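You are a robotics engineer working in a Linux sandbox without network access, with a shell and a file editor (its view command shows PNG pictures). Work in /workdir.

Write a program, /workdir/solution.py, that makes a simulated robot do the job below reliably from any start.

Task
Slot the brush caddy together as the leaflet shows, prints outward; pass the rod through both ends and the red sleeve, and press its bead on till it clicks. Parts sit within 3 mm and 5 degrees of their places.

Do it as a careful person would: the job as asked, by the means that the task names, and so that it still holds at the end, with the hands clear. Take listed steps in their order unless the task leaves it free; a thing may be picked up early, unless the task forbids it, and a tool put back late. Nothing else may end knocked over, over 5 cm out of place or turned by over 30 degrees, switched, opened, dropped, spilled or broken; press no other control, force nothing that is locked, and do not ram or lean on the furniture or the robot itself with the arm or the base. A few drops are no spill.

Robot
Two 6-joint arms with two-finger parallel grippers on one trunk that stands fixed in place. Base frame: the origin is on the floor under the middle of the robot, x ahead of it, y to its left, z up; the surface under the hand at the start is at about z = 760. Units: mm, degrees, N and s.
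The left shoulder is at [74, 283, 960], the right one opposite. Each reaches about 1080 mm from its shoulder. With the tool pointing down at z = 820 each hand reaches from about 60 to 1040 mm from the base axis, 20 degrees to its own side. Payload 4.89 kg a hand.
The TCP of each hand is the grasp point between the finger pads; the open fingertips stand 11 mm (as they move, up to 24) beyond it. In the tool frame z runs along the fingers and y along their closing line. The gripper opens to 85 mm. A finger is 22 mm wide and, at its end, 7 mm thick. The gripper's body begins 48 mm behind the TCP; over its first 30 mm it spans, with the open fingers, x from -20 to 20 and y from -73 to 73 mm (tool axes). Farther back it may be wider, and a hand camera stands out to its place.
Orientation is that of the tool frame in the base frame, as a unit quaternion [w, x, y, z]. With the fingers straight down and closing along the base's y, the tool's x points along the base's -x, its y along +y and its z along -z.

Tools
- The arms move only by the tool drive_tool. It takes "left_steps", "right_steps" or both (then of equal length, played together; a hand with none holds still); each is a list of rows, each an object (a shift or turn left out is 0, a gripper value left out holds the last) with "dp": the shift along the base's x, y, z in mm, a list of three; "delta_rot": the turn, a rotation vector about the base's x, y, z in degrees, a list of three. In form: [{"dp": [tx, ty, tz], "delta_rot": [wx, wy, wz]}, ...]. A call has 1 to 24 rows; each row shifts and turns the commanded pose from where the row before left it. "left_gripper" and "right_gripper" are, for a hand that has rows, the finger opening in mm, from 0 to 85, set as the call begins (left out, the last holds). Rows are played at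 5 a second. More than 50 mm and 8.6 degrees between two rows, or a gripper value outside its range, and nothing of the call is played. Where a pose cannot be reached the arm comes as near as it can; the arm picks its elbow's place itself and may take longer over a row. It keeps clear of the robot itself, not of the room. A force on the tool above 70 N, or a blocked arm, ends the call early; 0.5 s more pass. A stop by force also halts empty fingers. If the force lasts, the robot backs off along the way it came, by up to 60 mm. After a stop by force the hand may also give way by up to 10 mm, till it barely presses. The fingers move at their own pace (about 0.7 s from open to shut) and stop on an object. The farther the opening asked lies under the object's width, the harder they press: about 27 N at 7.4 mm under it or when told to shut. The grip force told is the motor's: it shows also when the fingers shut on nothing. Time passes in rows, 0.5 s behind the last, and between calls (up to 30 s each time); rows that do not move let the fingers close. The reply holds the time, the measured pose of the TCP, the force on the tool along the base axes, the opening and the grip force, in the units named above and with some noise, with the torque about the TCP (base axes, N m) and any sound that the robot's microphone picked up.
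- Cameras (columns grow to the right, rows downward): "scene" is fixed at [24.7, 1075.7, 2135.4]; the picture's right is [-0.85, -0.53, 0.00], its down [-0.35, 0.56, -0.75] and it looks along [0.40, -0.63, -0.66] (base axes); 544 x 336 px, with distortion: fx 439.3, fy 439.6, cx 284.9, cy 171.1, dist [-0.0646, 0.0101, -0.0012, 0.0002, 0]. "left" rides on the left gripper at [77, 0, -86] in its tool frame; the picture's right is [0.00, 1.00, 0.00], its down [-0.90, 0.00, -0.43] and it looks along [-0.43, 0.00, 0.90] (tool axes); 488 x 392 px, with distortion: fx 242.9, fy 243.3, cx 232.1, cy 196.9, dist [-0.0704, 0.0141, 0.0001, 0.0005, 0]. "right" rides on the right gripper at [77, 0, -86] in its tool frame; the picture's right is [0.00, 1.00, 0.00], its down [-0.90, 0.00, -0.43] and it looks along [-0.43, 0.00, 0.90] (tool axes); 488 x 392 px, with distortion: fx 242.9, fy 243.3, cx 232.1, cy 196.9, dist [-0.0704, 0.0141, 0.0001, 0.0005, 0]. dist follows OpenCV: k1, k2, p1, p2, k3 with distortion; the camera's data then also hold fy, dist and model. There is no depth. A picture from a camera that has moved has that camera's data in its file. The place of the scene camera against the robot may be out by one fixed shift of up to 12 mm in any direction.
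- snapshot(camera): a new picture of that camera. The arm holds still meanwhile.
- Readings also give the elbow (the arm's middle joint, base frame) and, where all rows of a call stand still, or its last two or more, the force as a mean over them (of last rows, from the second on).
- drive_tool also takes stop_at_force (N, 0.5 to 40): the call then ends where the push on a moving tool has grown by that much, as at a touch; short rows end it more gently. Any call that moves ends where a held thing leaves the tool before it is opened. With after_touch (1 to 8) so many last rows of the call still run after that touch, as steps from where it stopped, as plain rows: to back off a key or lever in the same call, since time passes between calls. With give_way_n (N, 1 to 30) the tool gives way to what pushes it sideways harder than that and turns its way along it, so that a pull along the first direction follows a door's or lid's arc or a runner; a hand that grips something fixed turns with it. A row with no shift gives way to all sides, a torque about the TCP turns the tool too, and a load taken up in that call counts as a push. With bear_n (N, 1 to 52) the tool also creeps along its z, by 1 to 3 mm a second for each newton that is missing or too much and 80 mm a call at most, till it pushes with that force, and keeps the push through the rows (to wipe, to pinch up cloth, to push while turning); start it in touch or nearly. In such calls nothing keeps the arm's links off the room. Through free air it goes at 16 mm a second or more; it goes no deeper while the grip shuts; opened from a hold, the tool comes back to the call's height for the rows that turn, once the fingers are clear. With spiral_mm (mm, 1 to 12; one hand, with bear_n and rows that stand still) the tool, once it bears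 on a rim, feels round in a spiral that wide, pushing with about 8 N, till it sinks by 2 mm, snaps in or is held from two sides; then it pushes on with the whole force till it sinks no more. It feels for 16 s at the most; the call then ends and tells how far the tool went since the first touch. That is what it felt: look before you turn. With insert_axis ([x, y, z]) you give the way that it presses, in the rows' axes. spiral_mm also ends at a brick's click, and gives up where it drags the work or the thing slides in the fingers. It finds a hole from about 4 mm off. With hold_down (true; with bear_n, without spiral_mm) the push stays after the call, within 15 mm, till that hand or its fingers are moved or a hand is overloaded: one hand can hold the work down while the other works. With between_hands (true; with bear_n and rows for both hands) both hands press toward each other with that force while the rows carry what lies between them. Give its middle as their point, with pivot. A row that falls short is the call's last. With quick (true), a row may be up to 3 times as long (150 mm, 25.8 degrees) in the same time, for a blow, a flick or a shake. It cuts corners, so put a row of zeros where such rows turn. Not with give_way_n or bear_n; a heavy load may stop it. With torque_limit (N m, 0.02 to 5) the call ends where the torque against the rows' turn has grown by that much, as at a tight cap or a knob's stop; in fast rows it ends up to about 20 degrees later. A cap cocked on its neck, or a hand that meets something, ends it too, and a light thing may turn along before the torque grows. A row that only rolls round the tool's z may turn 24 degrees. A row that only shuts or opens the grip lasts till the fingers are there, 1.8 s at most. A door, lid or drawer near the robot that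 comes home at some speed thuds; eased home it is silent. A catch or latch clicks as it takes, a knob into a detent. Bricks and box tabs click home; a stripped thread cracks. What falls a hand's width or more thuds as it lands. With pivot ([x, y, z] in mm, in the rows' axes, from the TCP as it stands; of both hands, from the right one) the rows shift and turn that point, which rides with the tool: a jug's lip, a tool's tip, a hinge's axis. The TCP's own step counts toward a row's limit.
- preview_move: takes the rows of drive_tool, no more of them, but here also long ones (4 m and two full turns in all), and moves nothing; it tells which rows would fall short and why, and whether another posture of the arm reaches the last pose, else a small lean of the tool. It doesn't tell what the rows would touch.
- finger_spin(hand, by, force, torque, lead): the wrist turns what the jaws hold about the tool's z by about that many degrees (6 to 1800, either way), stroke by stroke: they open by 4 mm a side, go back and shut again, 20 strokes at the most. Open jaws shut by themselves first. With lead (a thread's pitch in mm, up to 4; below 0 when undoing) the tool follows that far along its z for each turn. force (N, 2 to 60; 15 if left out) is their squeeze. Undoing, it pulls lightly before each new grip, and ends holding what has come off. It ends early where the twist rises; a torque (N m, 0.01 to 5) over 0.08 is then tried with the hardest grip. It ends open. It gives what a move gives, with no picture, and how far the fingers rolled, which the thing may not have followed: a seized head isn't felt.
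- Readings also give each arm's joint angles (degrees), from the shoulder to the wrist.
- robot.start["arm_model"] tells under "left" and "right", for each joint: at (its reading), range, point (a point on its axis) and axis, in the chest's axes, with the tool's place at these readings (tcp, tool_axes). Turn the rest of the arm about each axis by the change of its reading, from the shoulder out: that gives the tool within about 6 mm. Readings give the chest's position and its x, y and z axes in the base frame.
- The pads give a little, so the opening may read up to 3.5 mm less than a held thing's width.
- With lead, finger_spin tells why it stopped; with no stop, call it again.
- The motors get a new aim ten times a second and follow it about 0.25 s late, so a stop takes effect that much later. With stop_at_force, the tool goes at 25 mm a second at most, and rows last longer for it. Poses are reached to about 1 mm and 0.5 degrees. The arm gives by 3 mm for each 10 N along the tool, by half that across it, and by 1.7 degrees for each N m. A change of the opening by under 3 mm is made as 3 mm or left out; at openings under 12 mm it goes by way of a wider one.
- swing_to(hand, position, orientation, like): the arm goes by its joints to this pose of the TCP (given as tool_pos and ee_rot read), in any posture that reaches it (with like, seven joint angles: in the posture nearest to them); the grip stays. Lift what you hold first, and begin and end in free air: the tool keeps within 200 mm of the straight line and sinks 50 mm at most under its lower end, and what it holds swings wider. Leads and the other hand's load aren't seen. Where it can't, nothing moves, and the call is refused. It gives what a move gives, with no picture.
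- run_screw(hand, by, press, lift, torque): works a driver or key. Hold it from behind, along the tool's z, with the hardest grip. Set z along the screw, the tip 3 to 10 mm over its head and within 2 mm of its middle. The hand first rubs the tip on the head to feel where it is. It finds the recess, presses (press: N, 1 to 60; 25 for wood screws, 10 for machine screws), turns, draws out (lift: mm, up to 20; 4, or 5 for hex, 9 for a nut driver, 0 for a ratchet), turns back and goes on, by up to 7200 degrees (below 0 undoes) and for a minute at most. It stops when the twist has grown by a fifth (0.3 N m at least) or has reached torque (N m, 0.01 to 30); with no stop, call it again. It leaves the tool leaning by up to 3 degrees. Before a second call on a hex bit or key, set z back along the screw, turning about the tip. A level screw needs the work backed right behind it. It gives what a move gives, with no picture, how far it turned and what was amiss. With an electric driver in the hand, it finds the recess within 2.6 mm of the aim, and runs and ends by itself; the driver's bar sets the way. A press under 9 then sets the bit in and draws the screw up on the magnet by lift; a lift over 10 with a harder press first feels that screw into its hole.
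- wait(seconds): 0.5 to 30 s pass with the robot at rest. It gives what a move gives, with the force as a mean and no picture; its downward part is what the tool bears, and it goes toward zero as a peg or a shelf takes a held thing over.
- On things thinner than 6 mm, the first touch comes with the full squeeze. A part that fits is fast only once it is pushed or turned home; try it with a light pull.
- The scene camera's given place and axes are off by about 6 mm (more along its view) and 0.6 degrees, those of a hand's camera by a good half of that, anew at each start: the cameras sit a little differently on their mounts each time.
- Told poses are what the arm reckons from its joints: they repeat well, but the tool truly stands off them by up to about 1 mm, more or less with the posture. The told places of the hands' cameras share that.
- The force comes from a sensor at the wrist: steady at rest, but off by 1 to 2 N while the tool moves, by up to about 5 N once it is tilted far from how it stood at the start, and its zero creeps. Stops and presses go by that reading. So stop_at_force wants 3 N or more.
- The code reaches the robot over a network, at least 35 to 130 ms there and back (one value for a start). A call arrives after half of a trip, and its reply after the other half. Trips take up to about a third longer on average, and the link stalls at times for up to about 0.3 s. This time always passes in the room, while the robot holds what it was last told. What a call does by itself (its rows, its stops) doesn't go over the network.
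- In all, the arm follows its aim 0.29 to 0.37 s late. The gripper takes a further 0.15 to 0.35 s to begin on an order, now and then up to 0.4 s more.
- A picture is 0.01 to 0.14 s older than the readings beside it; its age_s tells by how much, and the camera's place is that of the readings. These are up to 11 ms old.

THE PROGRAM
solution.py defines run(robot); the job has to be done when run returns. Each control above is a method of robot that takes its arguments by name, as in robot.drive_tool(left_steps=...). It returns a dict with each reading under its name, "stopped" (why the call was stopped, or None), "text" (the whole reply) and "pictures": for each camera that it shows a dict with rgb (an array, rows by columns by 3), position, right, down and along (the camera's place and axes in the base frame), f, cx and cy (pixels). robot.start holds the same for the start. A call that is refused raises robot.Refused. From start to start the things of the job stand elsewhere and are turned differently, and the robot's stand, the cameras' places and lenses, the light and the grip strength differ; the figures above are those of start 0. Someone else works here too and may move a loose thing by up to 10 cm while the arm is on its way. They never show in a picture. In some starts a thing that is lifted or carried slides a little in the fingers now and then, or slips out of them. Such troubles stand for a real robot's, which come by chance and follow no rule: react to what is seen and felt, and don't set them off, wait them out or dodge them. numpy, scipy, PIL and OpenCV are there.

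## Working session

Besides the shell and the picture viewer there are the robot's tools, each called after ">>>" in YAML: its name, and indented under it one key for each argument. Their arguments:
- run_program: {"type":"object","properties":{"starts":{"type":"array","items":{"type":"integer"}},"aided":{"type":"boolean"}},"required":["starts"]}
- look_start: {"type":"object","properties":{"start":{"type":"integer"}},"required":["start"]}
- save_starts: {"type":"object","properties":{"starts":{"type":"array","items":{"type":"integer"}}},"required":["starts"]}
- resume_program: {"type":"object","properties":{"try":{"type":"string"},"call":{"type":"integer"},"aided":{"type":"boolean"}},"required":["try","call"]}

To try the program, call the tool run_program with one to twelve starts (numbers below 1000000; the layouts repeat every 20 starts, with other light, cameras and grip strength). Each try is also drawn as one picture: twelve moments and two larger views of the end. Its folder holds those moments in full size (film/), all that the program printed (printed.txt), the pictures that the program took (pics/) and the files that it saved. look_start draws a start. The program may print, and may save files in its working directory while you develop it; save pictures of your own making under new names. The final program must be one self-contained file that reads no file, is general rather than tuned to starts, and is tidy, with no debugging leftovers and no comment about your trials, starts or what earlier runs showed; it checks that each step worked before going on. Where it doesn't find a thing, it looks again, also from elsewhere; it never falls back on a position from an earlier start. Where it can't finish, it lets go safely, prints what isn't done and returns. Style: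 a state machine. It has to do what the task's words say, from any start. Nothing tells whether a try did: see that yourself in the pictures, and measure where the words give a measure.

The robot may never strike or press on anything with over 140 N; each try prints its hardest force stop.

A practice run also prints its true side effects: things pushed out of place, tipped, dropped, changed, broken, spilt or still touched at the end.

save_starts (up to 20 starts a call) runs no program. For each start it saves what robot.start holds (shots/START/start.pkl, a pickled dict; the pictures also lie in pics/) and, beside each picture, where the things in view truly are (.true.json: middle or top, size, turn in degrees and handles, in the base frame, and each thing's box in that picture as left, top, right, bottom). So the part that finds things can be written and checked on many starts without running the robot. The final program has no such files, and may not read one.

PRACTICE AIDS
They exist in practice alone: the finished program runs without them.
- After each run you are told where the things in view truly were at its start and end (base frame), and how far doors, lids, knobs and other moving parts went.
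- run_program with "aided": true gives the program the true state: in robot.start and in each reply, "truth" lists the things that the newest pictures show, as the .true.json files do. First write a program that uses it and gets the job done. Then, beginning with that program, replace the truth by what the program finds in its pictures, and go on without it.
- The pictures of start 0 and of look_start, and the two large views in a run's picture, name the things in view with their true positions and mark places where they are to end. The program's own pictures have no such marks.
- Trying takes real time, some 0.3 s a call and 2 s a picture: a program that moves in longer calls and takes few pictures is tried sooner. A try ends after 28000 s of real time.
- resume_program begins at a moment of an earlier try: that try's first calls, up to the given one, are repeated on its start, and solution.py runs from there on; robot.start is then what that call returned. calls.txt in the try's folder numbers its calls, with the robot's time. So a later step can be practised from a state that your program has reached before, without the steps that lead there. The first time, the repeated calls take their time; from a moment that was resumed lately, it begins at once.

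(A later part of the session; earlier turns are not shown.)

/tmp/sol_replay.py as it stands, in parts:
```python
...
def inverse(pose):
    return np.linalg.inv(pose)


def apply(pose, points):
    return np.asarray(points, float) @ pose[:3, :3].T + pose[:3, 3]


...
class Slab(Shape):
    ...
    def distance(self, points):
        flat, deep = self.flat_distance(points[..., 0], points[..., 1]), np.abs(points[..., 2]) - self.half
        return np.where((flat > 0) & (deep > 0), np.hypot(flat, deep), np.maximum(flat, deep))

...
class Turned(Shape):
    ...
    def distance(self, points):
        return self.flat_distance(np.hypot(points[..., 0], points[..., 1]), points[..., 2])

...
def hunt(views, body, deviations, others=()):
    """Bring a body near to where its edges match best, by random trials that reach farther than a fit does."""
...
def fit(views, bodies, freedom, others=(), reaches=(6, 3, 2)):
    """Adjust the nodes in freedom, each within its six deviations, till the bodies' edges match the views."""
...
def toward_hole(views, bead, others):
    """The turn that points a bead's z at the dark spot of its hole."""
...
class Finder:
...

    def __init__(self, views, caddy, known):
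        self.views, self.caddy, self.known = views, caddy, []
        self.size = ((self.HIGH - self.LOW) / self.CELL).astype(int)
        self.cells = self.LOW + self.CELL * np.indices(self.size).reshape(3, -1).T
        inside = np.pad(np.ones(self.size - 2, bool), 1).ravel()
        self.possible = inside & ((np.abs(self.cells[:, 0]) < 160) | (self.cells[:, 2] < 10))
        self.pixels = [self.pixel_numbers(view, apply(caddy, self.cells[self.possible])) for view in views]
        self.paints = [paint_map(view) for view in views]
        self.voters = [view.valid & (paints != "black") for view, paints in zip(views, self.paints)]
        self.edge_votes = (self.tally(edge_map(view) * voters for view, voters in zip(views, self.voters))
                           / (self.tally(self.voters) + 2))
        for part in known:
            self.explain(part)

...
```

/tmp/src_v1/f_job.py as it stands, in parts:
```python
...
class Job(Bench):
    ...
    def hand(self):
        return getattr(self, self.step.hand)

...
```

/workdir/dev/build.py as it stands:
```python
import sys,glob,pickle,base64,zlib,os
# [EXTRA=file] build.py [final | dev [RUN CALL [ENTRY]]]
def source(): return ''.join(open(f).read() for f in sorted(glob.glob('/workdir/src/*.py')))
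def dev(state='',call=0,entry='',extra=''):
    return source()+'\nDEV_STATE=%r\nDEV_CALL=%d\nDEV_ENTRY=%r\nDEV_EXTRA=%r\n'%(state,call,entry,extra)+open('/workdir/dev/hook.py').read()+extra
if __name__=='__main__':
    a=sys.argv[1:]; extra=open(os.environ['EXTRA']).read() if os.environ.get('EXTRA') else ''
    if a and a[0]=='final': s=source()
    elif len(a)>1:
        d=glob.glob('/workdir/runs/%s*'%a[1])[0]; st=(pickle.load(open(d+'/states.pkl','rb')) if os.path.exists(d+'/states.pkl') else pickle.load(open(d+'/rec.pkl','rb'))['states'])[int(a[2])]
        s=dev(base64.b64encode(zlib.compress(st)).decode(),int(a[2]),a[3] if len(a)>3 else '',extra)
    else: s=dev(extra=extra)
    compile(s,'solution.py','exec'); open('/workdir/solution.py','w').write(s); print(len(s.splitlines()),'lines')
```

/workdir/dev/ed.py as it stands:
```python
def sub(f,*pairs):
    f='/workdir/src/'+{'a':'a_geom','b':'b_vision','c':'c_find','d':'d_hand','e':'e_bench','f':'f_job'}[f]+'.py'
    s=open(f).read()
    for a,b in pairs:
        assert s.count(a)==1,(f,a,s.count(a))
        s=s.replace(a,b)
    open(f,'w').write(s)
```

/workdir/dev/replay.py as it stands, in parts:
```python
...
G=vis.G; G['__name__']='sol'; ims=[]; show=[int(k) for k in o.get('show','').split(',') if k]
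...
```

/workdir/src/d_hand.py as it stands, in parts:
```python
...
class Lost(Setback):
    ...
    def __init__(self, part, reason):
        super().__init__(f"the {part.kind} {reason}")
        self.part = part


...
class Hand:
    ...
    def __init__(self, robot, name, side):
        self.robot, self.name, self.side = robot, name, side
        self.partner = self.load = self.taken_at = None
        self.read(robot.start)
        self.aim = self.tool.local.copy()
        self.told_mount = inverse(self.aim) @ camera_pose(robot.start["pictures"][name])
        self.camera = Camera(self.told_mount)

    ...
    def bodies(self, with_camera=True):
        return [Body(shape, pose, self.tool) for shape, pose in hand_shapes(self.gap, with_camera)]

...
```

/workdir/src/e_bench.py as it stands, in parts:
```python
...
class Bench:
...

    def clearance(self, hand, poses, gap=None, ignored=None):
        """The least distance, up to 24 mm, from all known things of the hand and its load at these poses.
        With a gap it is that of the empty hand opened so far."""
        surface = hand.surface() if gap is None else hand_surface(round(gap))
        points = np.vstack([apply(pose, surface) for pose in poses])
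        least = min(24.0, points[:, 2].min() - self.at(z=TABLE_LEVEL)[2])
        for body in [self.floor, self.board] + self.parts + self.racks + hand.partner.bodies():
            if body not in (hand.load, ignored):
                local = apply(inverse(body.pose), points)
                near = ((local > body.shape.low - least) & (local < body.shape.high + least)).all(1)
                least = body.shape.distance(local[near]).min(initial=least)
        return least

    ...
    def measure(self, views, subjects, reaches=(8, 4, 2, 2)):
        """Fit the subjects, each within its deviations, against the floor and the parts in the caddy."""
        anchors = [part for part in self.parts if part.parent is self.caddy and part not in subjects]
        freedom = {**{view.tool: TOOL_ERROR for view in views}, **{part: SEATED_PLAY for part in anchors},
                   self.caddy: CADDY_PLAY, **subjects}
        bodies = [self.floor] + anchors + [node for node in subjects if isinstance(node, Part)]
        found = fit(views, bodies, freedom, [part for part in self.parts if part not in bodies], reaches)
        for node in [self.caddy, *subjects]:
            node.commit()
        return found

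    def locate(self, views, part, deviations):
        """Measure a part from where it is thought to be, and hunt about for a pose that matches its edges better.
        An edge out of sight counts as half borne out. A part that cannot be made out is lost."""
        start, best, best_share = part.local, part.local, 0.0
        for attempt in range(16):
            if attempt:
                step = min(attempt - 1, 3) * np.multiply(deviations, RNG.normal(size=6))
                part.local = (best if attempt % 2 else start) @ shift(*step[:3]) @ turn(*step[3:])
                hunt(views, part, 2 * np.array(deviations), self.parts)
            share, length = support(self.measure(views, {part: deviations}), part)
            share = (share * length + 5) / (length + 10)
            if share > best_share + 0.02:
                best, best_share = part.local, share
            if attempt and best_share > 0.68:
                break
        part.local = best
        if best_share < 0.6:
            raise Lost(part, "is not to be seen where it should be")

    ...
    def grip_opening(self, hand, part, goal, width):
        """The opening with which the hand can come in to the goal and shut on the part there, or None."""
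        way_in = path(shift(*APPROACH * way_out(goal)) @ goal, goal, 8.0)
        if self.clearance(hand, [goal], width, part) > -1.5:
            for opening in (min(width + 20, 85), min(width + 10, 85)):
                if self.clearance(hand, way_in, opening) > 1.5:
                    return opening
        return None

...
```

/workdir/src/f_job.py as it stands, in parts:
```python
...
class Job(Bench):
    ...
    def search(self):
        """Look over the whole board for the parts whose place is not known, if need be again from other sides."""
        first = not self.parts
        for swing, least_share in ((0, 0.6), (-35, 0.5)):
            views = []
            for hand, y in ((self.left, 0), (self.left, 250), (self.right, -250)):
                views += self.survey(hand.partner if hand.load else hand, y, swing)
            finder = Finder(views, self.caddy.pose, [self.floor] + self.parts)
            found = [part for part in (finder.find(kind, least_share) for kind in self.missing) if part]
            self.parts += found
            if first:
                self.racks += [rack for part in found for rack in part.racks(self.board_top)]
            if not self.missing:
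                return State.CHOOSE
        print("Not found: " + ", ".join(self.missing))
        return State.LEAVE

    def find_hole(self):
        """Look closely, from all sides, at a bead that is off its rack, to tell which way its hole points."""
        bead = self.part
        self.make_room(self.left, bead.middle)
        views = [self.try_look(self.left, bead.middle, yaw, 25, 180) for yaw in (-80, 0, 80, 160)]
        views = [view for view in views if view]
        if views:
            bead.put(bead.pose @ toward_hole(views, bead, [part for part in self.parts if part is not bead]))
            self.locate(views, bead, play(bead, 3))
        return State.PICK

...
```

View /tmp/a.png

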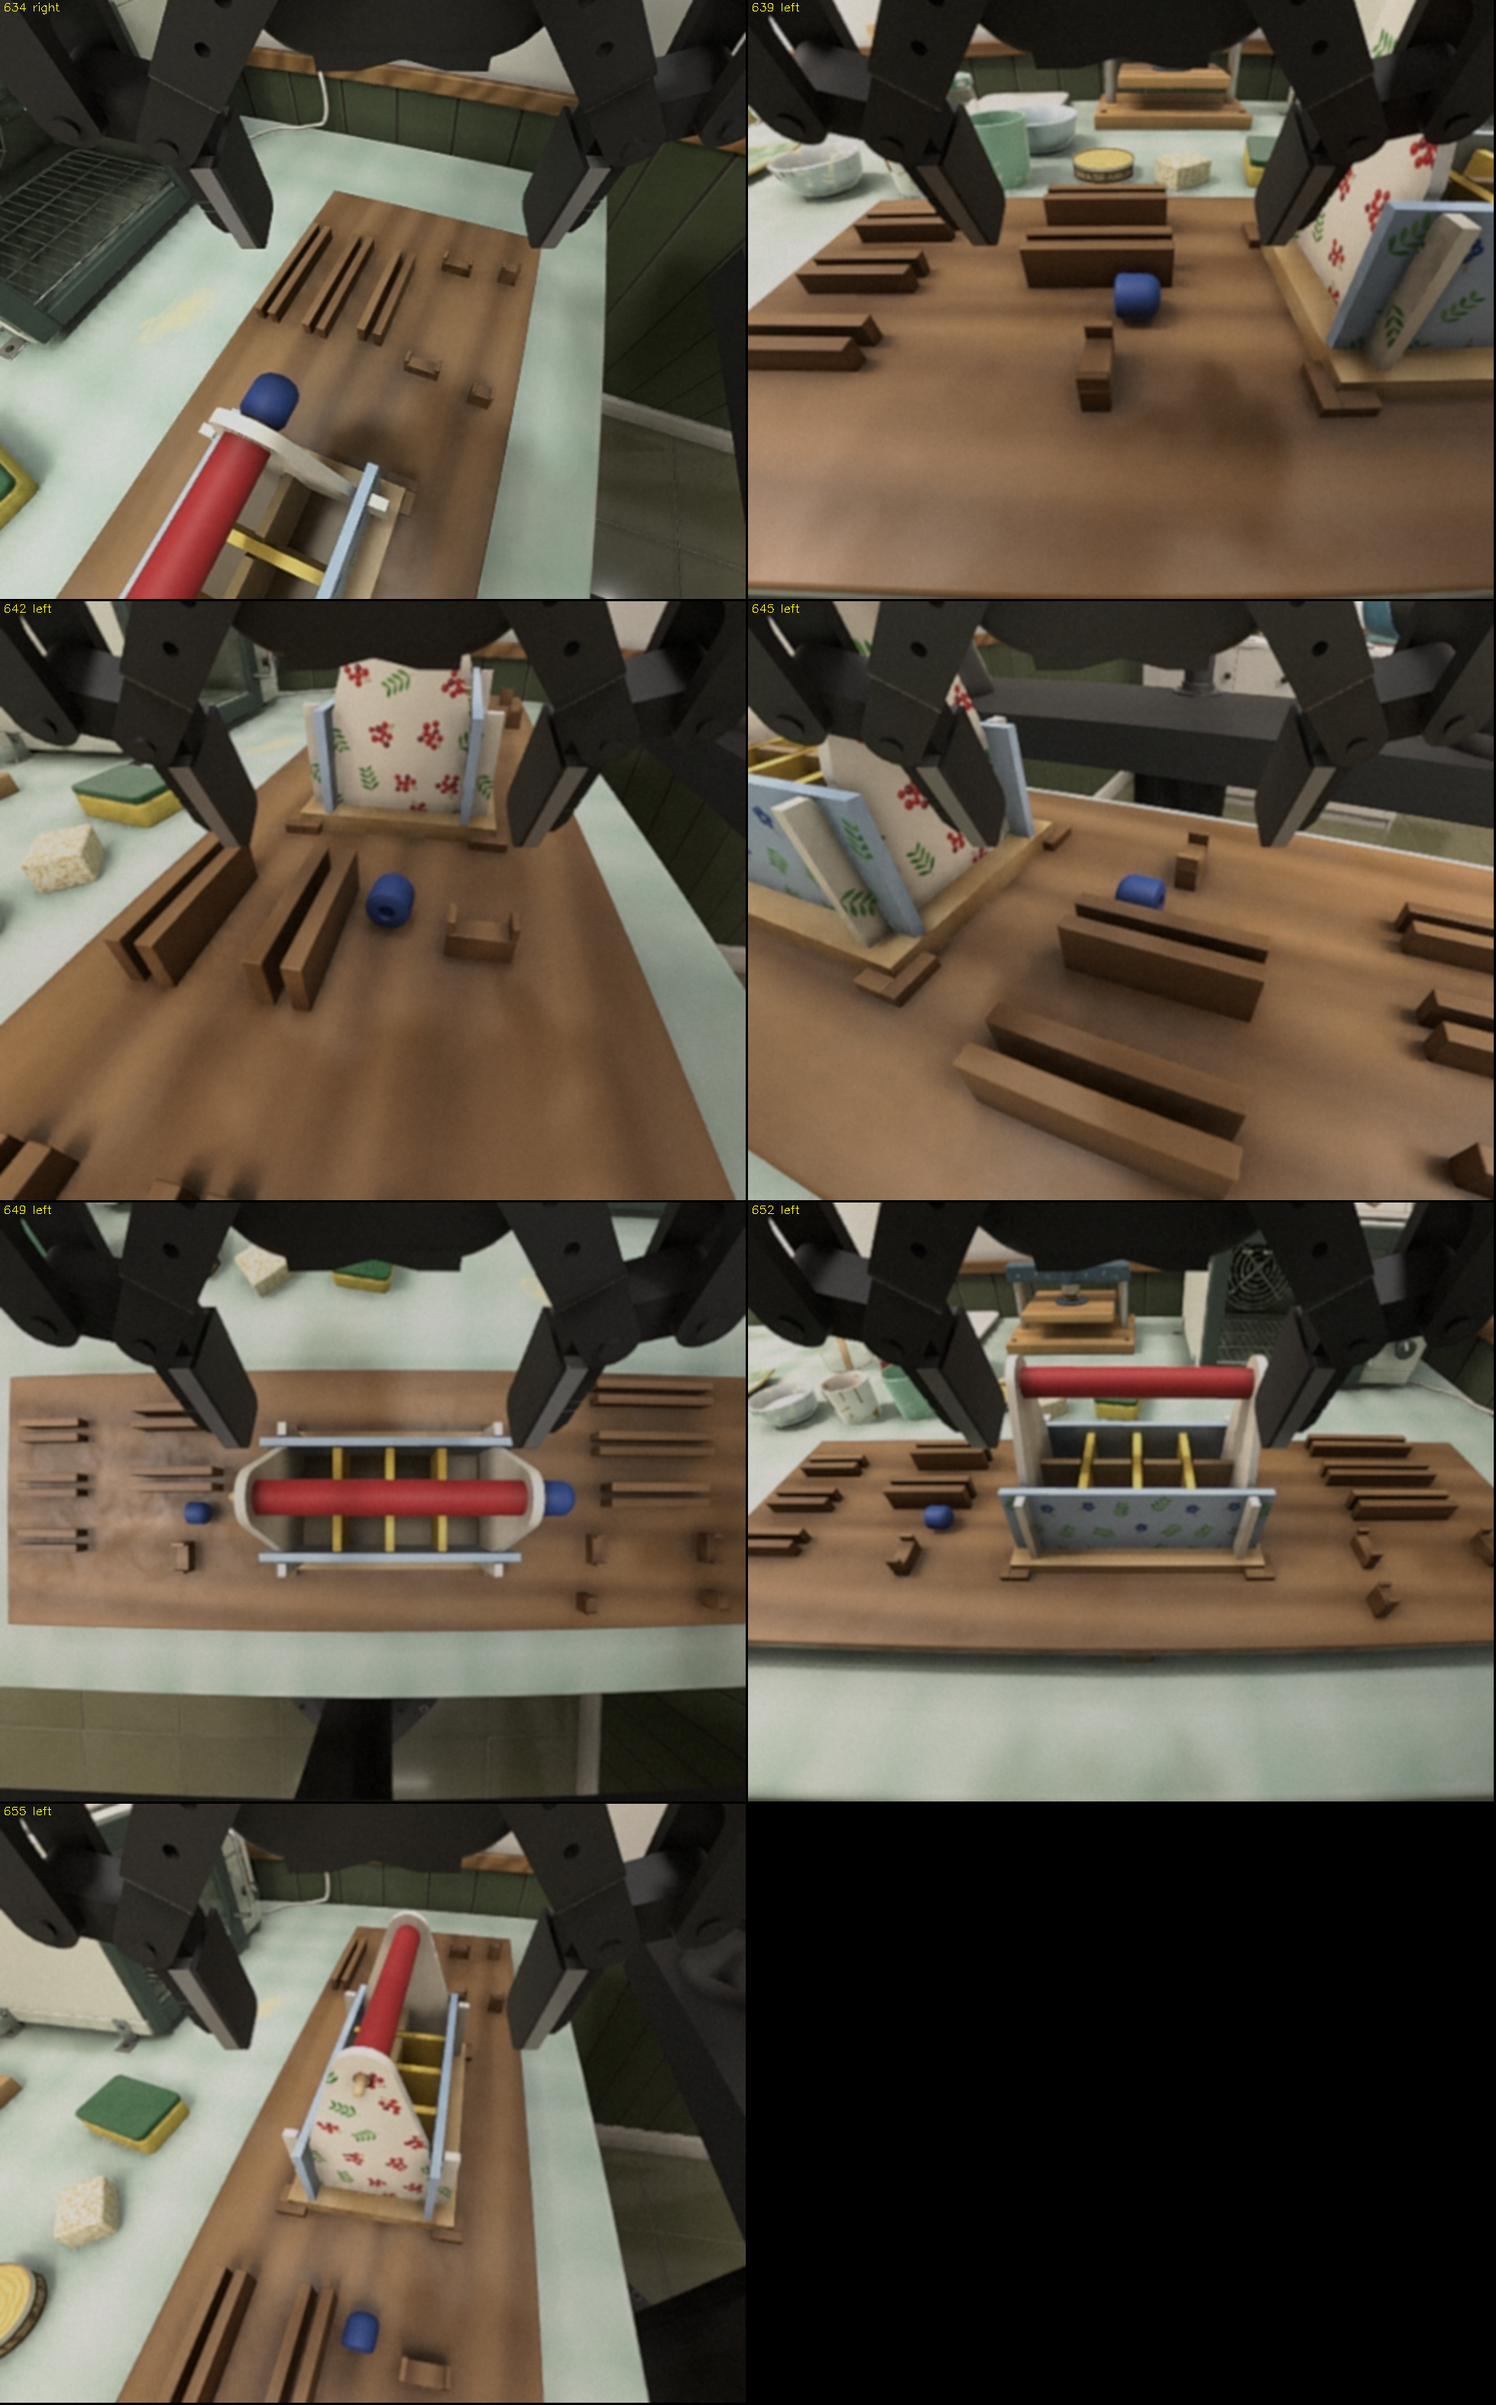

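```bash
cd /workdir && cat > /tmp/e1.py <<'E'
from ed import sub
sub('e',
('''        found = fit(views, bodies, freedom, [part for part in self.parts if part not in bodies], reaches)
''','''        found = fit(views, bodies, freedom, self.others(*bodies), reaches)
'''),
('''hunt(views, part, 2 * np.array(deviations), self.parts)''','''hunt(views, part, 2 * np.array(deviations), self.others(part))'''),
('''    def clearance(self''','''    def others(self, *bodies):
        return [body for body in self.parts + self.racks if body not in bodies]

    def clearance(self'''),
('''        for body in [self.floor, self.board] + self.parts + self.racks + hand.partner.bodies():
            if body not in (hand.load, ignored):
                local = apply(inverse(body.pose), points)
                near = ((local > body.shape.low - least) & (local < body.shape.high + least)).all(1)
                least = body.shape.distance(local[near]).min(initial=least)
''','''        for body in [self.floor, self.board] + self.others(hand.load, ignored) + hand.partner.bodies():
            local = apply(inverse(body.pose), points)
            near = ((local > body.shape.low - least) & (local < body.shape.high + least)).all(1)
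            least = body.shape.distance(local[near]).min(initial=least)
'''),
('''            for opening in (min(width + 20, 85), min(width + 10, 85)):
                if self.clearance(hand, way_in, opening) > 1.5:
                    return opening
''','''            for spare, room in ((20, 1.5), (10, 1.5), (4, 0.0)):
                if self.clearance(hand, way_in, min(width + spare, 85)) > room:
                    return min(width + spare, 85)
'''))
sub('f',
('''toward_hole(views, bead, [part for part in self.parts if part is not bead]))''','''toward_hole(views, bead, self.others(bead)))'''),
('''[self.floor] + self.parts)
            found''','''[self.floor] + self.parts, self.racks)
            found'''))
sub('c',
('''    def __init__(self, views, caddy, known):
        self.views, self.caddy, self.known = views, caddy, []''','''    def __init__(self, views, caddy, parts, racks):
        self.views, self.caddy, self.known = views, caddy, list(racks)'''),
('''        for part in known:
''','''        for part in parts:
'''))
E
PYTHONPATH=dev python /tmp/e1.py; cat > /tmp/post.py <<'E'
v,f,job=G['last'] if 0 else last
E
OMP_NUM_THREADS=1 python dev/replay.py 021 | cut -c1-220;  OMP_NUM_THREADS=1 python dev/replay.py 021 from=827 | cut -c1-220; OMP_NUM_THREADS=1 python dev/replay.py 021 from=891 | cut -c1-220
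```

```text
[search] bead #581 t=0 cpu=2
   F bead 0.63 0.79 [-12.4 183.   -1.2] y [ 0.93 -0.06 -0.36] z [0.07 1.   0.03]
[find_hole] bead #634 t=979 cpu=10
   L #645 bead d[0.5 0.1 0.3] r[ 3.1 -7.5  0. ] 0.80  (M1 0.73/106 0.89/123 0.74/78 | M2 0.73/106 0.90/123 0.78/78)
[pick] bead #645 t=1000 cpu=12
replay diverges at 646 drive_tool
END #646 t=1000 cpu=13
[pick] bead #827 t=0 cpu=1
replay diverges at 828 drive_tool
END #828 t=0 cpu=2
[search] bead #891 t=0 cpu=1
   F bead 0.58 0.61 [-12.6 183.8  -1.1] y [ 0.2  -0.07 -0.98] z [0.98 0.01 0.2 ]
[find_hole] bead #944 t=1443 cpu=10
   L #955 bead d[-0.  -1.1 -0.2] r[-17.7   2.5   0.1] 0.81  (M1 0.63/104 0.82/120 0.67/73 | M2 0.70/106 0.93/120 0.82/76)
[pick] bead #955 t=1463 cpu=12
replay diverges at 956 drive_tool
END #956 t=1463 cpu=13
```

```bash
cd /workdir && python dev/build.py dev 021_start19 645
```

```text
1895 lines
```

>>> resume_program:
  try: "021_start19"
  call: 645

```text
start 19: the program ran to its end; ended at 1097 s after 65 calls; force stops 0; side effects: none; picture: runs/022_start19/film.png
truly, at the start (base frame, mm): berry end panel middle [600.0, 125.0, 878.0], turned -90.0 degrees; berry end panel middle [540.0, 125.0, 878.0], turned -90.0 degrees; long divider middle [525.0, -340.0, 833.0], turned -90.0 degrees; flower side panel middle [625.0, -340.0, 832.0], turned -90.0 degrees; flower side panel middle [575.0, -340.0, 832.0], turned -90.0 degrees; short divider middle [590.0, 260.0, 828.0], turned -90.0 degrees; short divider middle [535.0, 260.0, 828.0], turned -90.0 degrees; short divider middle [480.0, 260.0, 828.0], turned -90.0 degrees; handle sleeve middle [472.0, -340.0, 825.0], turned 5.0 degrees; handle rod middle [419.0, -336.0, 827.0], turned -180.0 degrees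; handle bead middle [465.0, 122.0, 825.0], turned 91.0 degrees; drying box door middle [851.0, -326.0, 887.0], turned to 0.0 degrees (shut 0.0, open 110.0); drying box knob middle [844.0, -504.0, 840.0], turned to -35.0 degrees (shut -35.0, open 35.0); leaflet middle [980.0, -365.0, 1133.0], turned -90.0 degrees; drying box plug middle [770.0, -698.0, 920.0], turned -180.0 degrees; caddy floor middle [520.0, -80.0, 806.0], turned -90.0 degrees
truly, at the end (base frame, mm): berry end panel middle [520.0, -165.0, 879.0], turned 0.0 degrees; berry end panel middle [520.0, 5.0, 879.0], turned -180.0 degrees; long divider middle [520.0, -80.0, 834.0], turned -90.0 degrees; flower side panel middle [565.0, -80.0, 844.0], turned 90.0 degrees; flower side panel middle [475.0, -80.0, 844.0], turned -90.0 degrees; short divider middle [520.0, -121.0, 840.0], turned 0.0 degrees; short divider middle [520.0, -79.0, 840.0], turned 0.0 degrees; short divider middle [520.0, -38.0, 840.0], turned 0.0 degrees; handle sleeve middle [521.0, -80.0, 938.0], turned -172.0 degrees; handle rod middle [521.0, -87.0, 939.0], turned 180.0 degrees; handle bead middle [521.0, 19.0, 939.0], turned 0.0 degrees; caddy floor middle [520.0, -80.0, 806.0], turned -90.0 degrees; drying box door middle [851.0, -326.0, 887.0], turned to 0.0 degrees (shut 0.0, open 110.0); mixing cup middle [782.0, 258.0, 795.0], turned -90.0 degrees; caddy work board middle [520.0, -80.0, 793.0], turned -90.0 degrees; paint cup middle [770.0, 350.0, 790.0], turned -90.0 degrees
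truly, parts that move: drying box door turns from 0 (shut) to 110 (open) degrees: 0 at the start, 0 to 0 on the way, 0 at the end; drying box knob turns from -35 (shut) to 35 (open) degrees: -35 at the start, -35 to -35 on the way, -35 at the end
The caddy is together.
END #710 t=1097 cpu=12
```

```bash
cd /workdir && python dev/build.py dev && cp -r src /tmp/src_c6a
```

```text
1895 lines
```

>>> run_program:
  starts: [31,34,35,38,23,26,33,24]

```text
start 31: the program ran to its end; ended at 949 s after 555 calls; force stops 0; side effects: none; picture: runs/023_start31/film.png
truly, at the start (base frame, mm): berry end panel middle [550.0, 225.0, 878.0], turned -90.0 degrees; berry end panel middle [490.0, 225.0, 878.0], turned -90.0 degrees; long divider middle [475.0, -240.0, 833.0], turned -90.0 degrees; flower side panel middle [575.0, -240.0, 832.0], turned -90.0 degrees; flower side panel middle [525.0, -240.0, 832.0], turned -90.0 degrees; short divider middle [540.0, 360.0, 828.0], turned -90.0 degrees; short divider middle [485.0, 360.0, 828.0], turned -90.0 degrees; short divider middle [430.0, 360.0, 828.0], turned -90.0 degrees; handle sleeve middle [422.0, -240.0, 825.0], turned 5.0 degrees; handle rod middle [369.0, -236.0, 827.0], turned 180.0 degrees; drying box door middle [801.0, -226.0, 887.0], turned to 0.0 degrees (shut 0.0, open 110.0); wax tin middle [750.0, 245.0, 770.0], turned -90.0 degrees; mixing cup middle [732.0, 358.0, 795.0], turned -90.0 degrees; felt block middle [725.0, 155.0, 774.0], turned -55.0 degrees; leaflet middle [930.0, -265.0, 1133.0], turned -90.0 degrees; paint cup middle [720.0, 450.0, 790.0], turned -90.0 degrees
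truly, at the end (base frame, mm): berry end panel middle [470.0, -65.0, 879.0], turned 0.0 degrees; berry end panel middle [470.0, 105.0, 879.0], turned 180.0 degrees; long divider middle [470.0, 20.0, 834.0], turned -90.0 degrees; flower side panel middle [515.0, 20.0, 844.0], turned 90.0 degrees; flower side panel middle [425.0, 20.0, 844.0], turned -90.0 degrees; short divider middle [469.0, -22.0, 840.0], turned 0.0 degrees; short divider middle [470.0, 20.0, 840.0], turned 0.0 degrees; short divider middle [470.0, 62.0, 840.0], turned 0.0 degrees; handle sleeve middle [471.0, 22.0, 938.0], turned -178.0 degrees; handle rod middle [471.0, 14.0, 939.0], turned -180.0 degrees; handle bead middle [471.0, 120.0, 939.0], turned 0.0 degrees; caddy floor middle [470.0, 20.0, 806.0], turned -90.0 degrees; drying box door middle [801.0, -226.0, 887.0], turned to 0.0 degrees (shut 0.0, open 110.0); mixing cup middle [732.0, 358.0, 795.0], turned -90.0 degrees; caddy work board middle [470.0, 20.0, 793.0], turned -90.0 degrees; paint cup middle [720.0, 450.0, 790.0], turned -90.0 degrees
truly, parts that move: drying box door turns from 0 (shut) to 110 (open) degrees: 0 at the start, 0 to 0 on the way, 0 at the end; drying box knob turns from -35 (shut) to 35 (open) degrees: -35 at the start, -35 to -35 on the way, -35 at the end
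Setback in CHECK_PLATE (right short divider): it does not sit right
Setback in CHECK_ROD (rod): the rod is not in its place
Setback in PRESS_BEAD (bead): it does not go onto the tip
The caddy is together.
END #555 t=948 cpu=176

start 34: the program did not end by itself; ended at 125 s after 91 calls; force stops 0; side effects: none; picture: runs/023_start34/film.png
truly, at the start (base frame, mm): berry end panel middle [500.0, 225.0, 878.0], turned -90.0 degrees; berry end panel middle [440.0, 225.0, 878.0], turned -90.0 degrees; long divider middle [425.0, -240.0, 833.0], turned -90.0 degrees; flower side panel middle [525.0, -240.0, 832.0], turned -90.0 degrees; flower side panel middle [475.0, -240.0, 832.0], turned -90.0 degrees; short divider middle [490.0, 360.0, 828.0], turned -90.0 degrees; short divider middle [435.0, 360.0, 828.0], turned -90.0 degrees; short divider middle [380.0, 360.0, 828.0], turned -90.0 degrees; handle sleeve middle [372.0, -240.0, 825.0], turned 5.0 degrees; handle rod middle [319.0, -236.0, 827.0], turned 180.0 degrees; handle bead middle [365.0, 222.0, 825.0], turned 91.0 degrees; drying box door middle [751.0, -226.0, 887.0], turned to 0.0 degrees (shut 0.0, open 110.0); leaflet middle [875.0, -264.0, 1133.0], turned -91.0 degrees; mixing cup middle [682.0, 358.0, 795.0], turned -90.0 degrees; drying box knob middle [744.0, -404.0, 840.0], turned to -35.0 degrees (shut -35.0, open 35.0); wax tin middle [700.0, 245.0, 770.0], turned -90.0 degrees
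truly, at the end (base frame, mm): berry end panel middle [500.0, 225.0, 878.0], turned -90.0 degrees; berry end panel middle [440.0, 225.0, 878.0], turned -90.0 degrees; long divider middle [425.0, -240.0, 833.0], turned -90.0 degrees; flower side panel middle [525.0, -240.0, 832.0], turned -90.0 degrees; flower side panel middle [475.0, -240.0, 832.0], turned -90.0 degrees; short divider middle [490.0, 360.0, 828.0], turned -90.0 degrees; short divider middle [435.0, 360.0, 828.0], turned -90.0 degrees; short divider middle [380.0, 360.0, 828.0], turned -90.0 degrees; handle sleeve middle [372.0, -240.0, 825.0], turned 5.0 degrees; handle rod middle [319.0, -236.0, 827.0], turned 180.0 degrees; handle bead middle [365.0, 222.0, 825.0], turned 91.0 degrees; caddy floor middle [420.0, 20.0, 806.0], turned -90.0 degrees; caddy work board middle [420.0, 20.0, 793.0], turned -90.0 degrees; drying box door middle [751.0, -226.0, 887.0], turned to 0.0 degrees (shut 0.0, open 110.0); mixing cup middle [682.0, 358.0, 795.0], turned -90.0 degrees; paint cup middle [670.0, 450.0, 790.0], turned -90.0 degrees
truly, parts that move: drying box door turns from 0 (shut) to 110 (open) degrees: 0 at the start, 0 to 0 on the way, 0 at the end; drying box knob turns from -35 (shut) to 35 (open) degrees: -35 at the start, -35 to -35 on the way, -35 at the end

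start 35: the program ran to its end; ended at 768 s after 463 calls; force stops 0; side effects: none; picture: runs/023_start35/film.png
truly, at the start (base frame, mm): berry end panel middle [550.0, 175.0, 878.0], turned -90.0 degrees; berry end panel middle [490.0, 175.0, 878.0], turned -90.0 degrees; long divider middle [475.0, -290.0, 833.0], turned -90.0 degrees; flower side panel middle [575.0, -290.0, 832.0], turned -90.0 degrees; flower side panel middle [525.0, -290.0, 832.0], turned -90.0 degrees; short divider middle [540.0, 310.0, 828.0], turned -90.0 degrees; short divider middle [485.0, 310.0, 828.0], turned -90.0 degrees; short divider middle [430.0, 310.0, 828.0], turned -90.0 degrees; handle rod middle [369.0, -286.0, 827.0], turned 180.0 degrees; handle bead middle [415.0, 172.0, 825.0], turned 91.0 degrees; drying box door middle [801.0, -276.0, 887.0], turned to 0.0 degrees (shut 0.0, open 110.0); drying box knob middle [794.0, -454.0, 840.0], turned to -35.0 degrees (shut -35.0, open 35.0); leaflet middle [930.0, -315.0, 1133.0], turned -90.0 degrees; drying box plug middle [720.0, -648.0, 920.0], turned 180.0 degrees; mixing cup middle [732.0, 308.0, 795.0], turned -90.0 degrees; wax tin middle [750.0, 195.0, 770.0], turned -90.0 degrees
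truly, at the end (base frame, mm): berry end panel middle [470.0, -115.0, 879.0], turned 0.0 degrees; berry end panel middle [470.0, 55.0, 879.0], turned -180.0 degrees; long divider middle [470.0, -30.0, 834.0], turned -90.0 degrees; flower side panel middle [515.0, -30.0, 844.0], turned 90.0 degrees; flower side panel middle [425.0, -30.0, 844.0], turned -90.0 degrees; short divider middle [470.0, -72.0, 840.0], turned -1.0 degrees; short divider middle [470.0, -30.0, 840.0], turned 0.0 degrees; short divider middle [470.0, 12.0, 840.0], turned 0.0 degrees; handle sleeve middle [470.0, -31.0, 938.0], turned -173.0 degrees; handle rod middle [470.0, -36.0, 939.0], turned -179.0 degrees; handle bead middle [469.0, 69.0, 939.0], turned -180.0 degrees; drying box door middle [801.0, -276.0, 887.0], turned to 0.0 degrees (shut 0.0, open 110.0); caddy floor middle [470.0, -30.0, 806.0], turned -90.0 degrees; mixing cup middle [732.0, 308.0, 795.0], turned -90.0 degrees; caddy work board middle [470.0, -30.0, 793.0], turned -90.0 degrees; paint cup middle [720.0, 400.0, 790.0], turned -90.0 degrees
truly, parts that move: drying box door turns from 0 (shut) to 110 (open) degrees: 0 at the start, 0 to 0 on the way, 0 at the end; drying box knob turns from -35 (shut) to 35 (open) degrees: -35 at the start, -35 to -35 on the way, -35 at the end
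The caddy is together.
END #463 t=768 cpu=148

start 38: the program ran to its end; ended at 806 s after 466 calls; force stops 0; side effects: none; picture: runs/023_start38/film.png
truly, at the start (base frame, mm): berry end panel middle [550.0, 225.0, 878.0], turned -90.0 degrees; berry end panel middle [490.0, 225.0, 878.0], turned -90.0 degrees; long divider middle [475.0, -240.0, 833.0], turned -90.0 degrees; flower side panel middle [575.0, -240.0, 832.0], turned -90.0 degrees; flower side panel middle [525.0, -240.0, 832.0], turned -90.0 degrees; short divider middle [540.0, 360.0, 828.0], turned -90.0 degrees; short divider middle [485.0, 360.0, 828.0], turned -90.0 degrees; short divider middle [430.0, 360.0, 828.0], turned -90.0 degrees; handle sleeve middle [422.0, -240.0, 825.0], turned 5.0 degrees; handle rod middle [369.0, -236.0, 827.0], turned 180.0 degrees; handle bead middle [415.0, 222.0, 825.0], turned 91.0 degrees; drying box door middle [801.0, -226.0, 887.0], turned to 0.0 degrees (shut 0.0, open 110.0); caddy floor middle [470.0, 20.0, 806.0], turned -90.0 degrees; caddy work board middle [470.0, 20.0, 793.0], turned -90.0 degrees; leaflet middle [930.0, -265.0, 1133.0], turned -90.0 degrees; felt block middle [725.0, 155.0, 774.0], turned -55.0 degrees
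truly, at the end (base frame, mm): berry end panel middle [470.0, -64.0, 879.0], turned 0.0 degrees; berry end panel middle [470.0, 105.0, 879.0], turned 180.0 degrees; long divider middle [470.0, 20.0, 834.0], turned -90.0 degrees; flower side panel middle [515.0, 20.0, 844.0], turned 90.0 degrees; flower side panel middle [425.0, 20.0, 844.0], turned -90.0 degrees; short divider middle [470.0, -22.0, 840.0], turned 0.0 degrees; short divider middle [470.0, 20.0, 840.0], turned 0.0 degrees; short divider middle [470.0, 62.0, 840.0], turned 0.0 degrees; handle sleeve middle [470.0, 21.0, 938.0], turned 112.0 degrees; handle rod middle [470.0, 14.0, 939.0], turned 180.0 degrees; handle bead middle [471.0, 120.0, 939.0], turned 179.0 degrees; caddy floor middle [470.0, 20.0, 806.0], turned -90.0 degrees; drying box door middle [801.0, -226.0, 887.0], turned to 0.0 degrees (shut 0.0, open 110.0); mixing cup middle [732.0, 358.0, 795.0], turned -90.0 degrees; caddy work board middle [470.0, 20.0, 793.0], turned -90.0 degrees; paint cup middle [720.0, 450.0, 790.0], turned -90.0 degrees
truly, parts that move: drying box door turns from 0 (shut) to 110 (open) degrees: 0 at the start, 0 to 0 on the way, 0 at the end; drying box knob turns from -35 (shut) to 35 (open) degrees: -35 at the start, -35 to -35 on the way, -35 at the end
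The rod seems to be out of its place (3.0 mm).
Not done: rod
END #466 t=806 cpu=151

start 23: the program ran to its end; ended at 785 s after 467 calls; force stops 0; side effects: none; picture: runs/023_start23/film.png
truly, at the start (base frame, mm): berry end panel middle [650.0, 225.0, 878.0], turned -90.0 degrees; berry end panel middle [590.0, 225.0, 878.0], turned -90.0 degrees; long divider middle [575.0, -240.0, 833.0], turned -90.0 degrees; flower side panel middle [675.0, -240.0, 832.0], turned -90.0 degrees; flower side panel middle [625.0, -240.0, 832.0], turned -90.0 degrees; short divider middle [640.0, 360.0, 828.0], turned -90.0 degrees; short divider middle [585.0, 360.0, 828.0], turned -90.0 degrees; short divider middle [530.0, 360.0, 828.0], turned -90.0 degrees; handle sleeve middle [522.0, -240.0, 825.0], turned 5.0 degrees; handle rod middle [469.0, -236.0, 827.0], turned 180.0 degrees; handle bead middle [515.0, 222.0, 825.0], turned 91.0 degrees; caddy floor middle [570.0, 20.0, 806.0], turned -90.0 degrees; caddy work board middle [570.0, 20.0, 793.0], turned -90.0 degrees; felt block middle [825.0, 155.0, 774.0], turned -55.0 degrees; drying box door middle [901.0, -226.0, 887.0], turned to 0.0 degrees (shut 0.0, open 110.0); mixing cup middle [832.0, 358.0, 795.0], turned -90.0 degrees
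truly, at the end (base frame, mm): berry end panel middle [570.0, -64.0, 879.0], turned 0.0 degrees; berry end panel middle [571.0, 105.0, 879.0], turned 180.0 degrees; long divider middle [570.0, 20.0, 834.0], turned -90.0 degrees; flower side panel middle [615.0, 20.0, 844.0], turned 90.0 degrees; flower side panel middle [526.0, 20.0, 844.0], turned -90.0 degrees; short divider middle [570.0, -22.0, 840.0], turned 0.0 degrees; short divider middle [570.0, 20.0, 840.0], turned 0.0 degrees; short divider middle [570.0, 62.0, 840.0], turned 0.0 degrees; handle sleeve middle [571.0, 21.0, 938.0], turned 19.0 degrees; handle rod middle [571.0, 15.0, 939.0], turned 180.0 degrees; handle bead middle [571.0, 121.0, 939.0], turned 1.0 degrees; drying box door middle [901.0, -226.0, 887.0], turned to 0.0 degrees (shut 0.0, open 110.0); caddy floor middle [570.0, 20.0, 806.0], turned -90.0 degrees; mixing cup middle [832.0, 358.0, 795.0], turned -90.0 degrees; caddy work board middle [570.0, 20.0, 793.0], turned -90.0 degrees; paint cup middle [820.0, 450.0, 790.0], turned -90.0 degrees
truly, parts that move: drying box door turns from 0 (shut) to 110 (open) degrees: 0 at the start, 0 to 0 on the way, 0 at the end; drying box knob turns from -35 (shut) to 35 (open) degrees: -35 at the start, -35 to -35 on the way, -35 at the end
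The caddy is together.
END #467 t=785 cpu=130

start 26: the program ran to its end; ended at 968 s after 596 calls; force stops 0; side effects: none; picture: runs/023_start26/film.png
truly, at the start (base frame, mm): berry end panel middle [650.0, 125.0, 878.0], turned -90.0 degrees; berry end panel middle [590.0, 125.0, 878.0], turned -90.0 degrees; long divider middle [575.0, -340.0, 833.0], turned -90.0 degrees; flower side panel middle [675.0, -340.0, 832.0], turned -90.0 degrees; flower side panel middle [625.0, -340.0, 832.0], turned -90.0 degrees; short divider middle [640.0, 260.0, 828.0], turned -90.0 degrees; short divider middle [585.0, 260.0, 828.0], turned -90.0 degrees; short divider middle [530.0, 260.0, 828.0], turned -90.0 degrees; handle sleeve middle [522.0, -340.0, 825.0], turned 5.0 degrees; handle rod middle [469.0, -336.0, 827.0], turned 180.0 degrees; handle bead middle [515.0, 122.0, 825.0], turned 91.0 degrees; drying box door middle [901.0, -326.0, 887.0], turned to 0.0 degrees (shut 0.0, open 110.0); caddy floor middle [570.0, -80.0, 806.0], turned -90.0 degrees; caddy work board middle [570.0, -80.0, 793.0], turned -90.0 degrees; leaflet middle [1030.0, -365.0, 1133.0], turned -90.0 degrees
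truly, at the end (base frame, mm): berry end panel middle [570.0, -164.0, 879.0], turned 0.0 degrees; berry end panel middle [570.0, 5.0, 879.0], turned -180.0 degrees; long divider middle [570.0, -80.0, 834.0], turned -90.0 degrees; flower side panel middle [615.0, -80.0, 844.0], turned 90.0 degrees; flower side panel middle [525.0, -80.0, 844.0], turned -90.0 degrees; short divider middle [570.0, -122.0, 840.0], turned 0.0 degrees; short divider middle [570.0, -80.0, 840.0], turned 0.0 degrees; short divider middle [570.0, -38.0, 840.0], turned 0.0 degrees; handle sleeve middle [571.0, -79.0, 938.0], turned 17.0 degrees; handle rod middle [571.0, -85.0, 939.0], turned 180.0 degrees; handle bead middle [571.0, 20.0, 939.0], turned 178.0 degrees; caddy floor middle [570.0, -80.0, 806.0], turned -90.0 degrees; drying box door middle [901.0, -326.0, 887.0], turned to 0.0 degrees (shut 0.0, open 110.0); mixing cup middle [832.0, 258.0, 795.0], turned -90.0 degrees; caddy work board middle [570.0, -80.0, 793.0], turned -90.0 degrees; paint cup middle [820.0, 350.0, 790.0], turned -90.0 degrees
truly, parts that move: drying box door turns from 0 (shut) to 110 (open) degrees: 0 at the start, 0 to 0 on the way, 0 at the end; drying box knob turns from -35 (shut) to 35 (open) degrees: -35 at the start, -35 to -35 on the way, -35 at the end
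Setback in FIND_HOLE (bead): the bead is not to be seen where it should be
Setback in PICK (bead): the bead has not come between the fingers
The caddy is together.
END #596 t=968 cpu=188

start 33: the program ran to its end; ended at 770 s after 481 calls; force stops 0; side effects: none; picture: runs/023_start33/film.png
truly, at the start (base frame, mm): berry end panel middle [500.0, 125.0, 878.0], turned -90.0 degrees; berry end panel middle [440.0, 125.0, 878.0], turned -90.0 degrees; long divider middle [425.0, -340.0, 833.0], turned -90.0 degrees; flower side panel middle [525.0, -340.0, 832.0], turned -90.0 degrees; flower side panel middle [475.0, -340.0, 832.0], turned -90.0 degrees; short divider middle [490.0, 260.0, 828.0], turned -90.0 degrees; short divider middle [435.0, 260.0, 828.0], turned -90.0 degrees; short divider middle [380.0, 260.0, 828.0], turned -90.0 degrees; handle sleeve middle [372.0, -340.0, 825.0], turned 5.0 degrees; handle rod middle [319.0, -336.0, 827.0], turned -180.0 degrees; handle bead middle [365.0, 122.0, 825.0], turned 91.0 degrees; drying box door middle [751.0, -326.0, 887.0], turned to 0.0 degrees (shut 0.0, open 110.0); felt block middle [675.0, 55.0, 774.0], turned -55.0 degrees; leaflet middle [887.0, -360.0, 1133.0], turned -92.0 degrees; caddy floor middle [420.0, -80.0, 806.0], turned -90.0 degrees; caddy work board middle [420.0, -80.0, 793.0], turned -90.0 degrees
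truly, at the end (base frame, mm): berry end panel middle [420.0, -164.0, 879.0], turned 0.0 degrees; berry end panel middle [420.0, 5.0, 879.0], turned -180.0 degrees; long divider middle [419.0, -79.0, 834.0], turned -90.0 degrees; flower side panel middle [465.0, -79.0, 844.0], turned 90.0 degrees; flower side panel middle [375.0, -79.0, 844.0], turned -90.0 degrees; short divider middle [419.0, -121.0, 840.0], turned 0.0 degrees; short divider middle [420.0, -79.0, 840.0], turned 0.0 degrees; short divider middle [420.0, -37.0, 840.0], turned 0.0 degrees; handle sleeve middle [420.0, -80.0, 938.0], turned -8.0 degrees; handle rod middle [420.0, -85.0, 939.0], turned -180.0 degrees; handle bead middle [420.0, 21.0, 939.0], turned 180.0 degrees; drying box door middle [751.0, -326.0, 887.0], turned to 0.0 degrees (shut 0.0, open 110.0); caddy floor middle [420.0, -79.0, 806.0], turned -90.0 degrees; mixing cup middle [682.0, 258.0, 795.0], turned -90.0 degrees; caddy work board middle [420.0, -80.0, 793.0], turned -90.0 degrees; paint cup middle [670.0, 350.0, 790.0], turned -90.0 degrees
truly, parts that move: drying box door turns from 0 (shut) to 110 (open) degrees: 0 at the start, 0 to 0 on the way, 0 at the end; drying box knob turns from -35 (shut) to 35 (open) degrees: -35 at the start, -35 to -35 on the way, -35 at the end
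Setback in INSERT_PLATE (far side): it does not go in
The caddy is together.
END #481 t=770 cpu=134

start 24: the program ran to its end; ended at 796 s after 464 calls; force stops 0; side effects: none; picture: runs/023_start24/film.png
truly, at the start (base frame, mm): berry end panel middle [550.0, 225.0, 878.0], turned -90.0 degrees; berry end panel middle [490.0, 225.0, 878.0], turned -90.0 degrees; long divider middle [475.0, -240.0, 833.0], turned -90.0 degrees; flower side panel middle [575.0, -240.0, 832.0], turned -90.0 degrees; flower side panel middle [525.0, -240.0, 832.0], turned -90.0 degrees; short divider middle [540.0, 360.0, 828.0], turned -90.0 degrees; short divider middle [485.0, 360.0, 828.0], turned -90.0 degrees; short divider middle [430.0, 360.0, 828.0], turned -90.0 degrees; handle sleeve middle [422.0, -240.0, 825.0], turned 5.0 degrees; handle rod middle [369.0, -236.0, 827.0], turned 180.0 degrees; handle bead middle [415.0, 222.0, 825.0], turned 91.0 degrees; mixing cup middle [732.0, 358.0, 795.0], turned -90.0 degrees; wax tin middle [750.0, 245.0, 770.0], turned -90.0 degrees; drying box door middle [801.0, -226.0, 887.0], turned to 0.0 degrees (shut 0.0, open 110.0); felt block middle [725.0, 155.0, 774.0], turned -55.0 degrees; caddy floor middle [470.0, 20.0, 806.0], turned -90.0 degrees
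truly, at the end (base frame, mm): berry end panel middle [470.0, -65.0, 879.0], turned 0.0 degrees; berry end panel middle [470.0, 105.0, 879.0], turned 180.0 degrees; long divider middle [470.0, 20.0, 834.0], turned -90.0 degrees; flower side panel middle [515.0, 20.0, 844.0], turned 90.0 degrees; flower side panel middle [425.0, 20.0, 844.0], turned -90.0 degrees; short divider middle [470.0, -22.0, 840.0], turned 0.0 degrees; short divider middle [471.0, 20.0, 840.0], turned 0.0 degrees; short divider middle [470.0, 62.0, 840.0], turned 0.0 degrees; handle sleeve middle [471.0, 20.0, 938.0], turned 10.0 degrees; handle rod middle [470.0, 14.0, 939.0], turned 180.0 degrees; handle bead middle [471.0, 119.0, 939.0], turned 180.0 degrees; drying box door middle [801.0, -226.0, 887.0], turned to 0.0 degrees (shut 0.0, open 110.0); caddy floor middle [470.0, 20.0, 806.0], turned -90.0 degrees; mixing cup middle [732.0, 358.0, 795.0], turned -90.0 degrees; caddy work board middle [470.0, 20.0, 793.0], turned -90.0 degrees; paint cup middle [720.0, 450.0, 790.0], turned -90.0 degrees
truly, parts that move: drying box door turns from 0 (shut) to 110 (open) degrees: 0 at the start, 0 to 0 on the way, 0 at the end; drying box knob turns from -35 (shut) to 35 (open) degrees: -35 at the start, -35 to -35 on the way, -35 at the end
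The caddy is together.
END #464 t=796 cpu=133
```

```bash
cd /workdir; ls runs/023_start34; cat runs/023_start34/log.txt | cut -c1-200; cat runs/023_start34/printed.txt | tail; tail -5 runs/023_start34/calls.txt | cut -c1-200; free -m; dmesg 2>/dev/null | tail -3
```

```text
calls.txt
film
film.png
log.txt
pics
printed.txt
solution.py
[find_floor] left end #0 t=0 cpu=1
[calibrate] left end #3 t=4 cpu=1
   M1 #39 node d[-3.2  2.7 -5.8] r[ 0.2  0.2 -0.1] 
      node d[-2.9 -2.1  3.8] r[0.2 0.6 0.2] 
      node d[ 0.4  2.6 -5.8] r[ 0.2 -0.3 -0. ]  | floor 0.94/6393
[search] left end #39 t=53 cpu=3
   F end 0.72 [ 80.3 205.4  67.7] y [-0.  0.  1.] z [-1.  0. -0.]
   F end 0.75 [ 20.5 205.   67.1] y [ 0. -0.  1.] z [-1.  0.  0.]
   F side 0.73 0.68 [ 104.5 -259.9   20.1] y [-0.01  0.    1.  ] z [-1.    0.01 -0.01]
   F side 0.72 0.77 [  54.2 -260.    20.6] y [ 0. -0.  1.] z [-1.  0.  0.]
   F short 0.82 0.71 [ 70.6 340.7  16.2] y [ 0.   -0.01  1.  ] z [ 1. -0. -0.]
87 116.8 s snapshot
88 117.1 s preview_move
89 122.6 s drive_tool
90 124.6 s drive_tool
91 124.7 s snapshot
               total        used        free      shared  buff/cache   available
Mem:            3984         369        3291          13         550        3614
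Swap:              0           0           0
```

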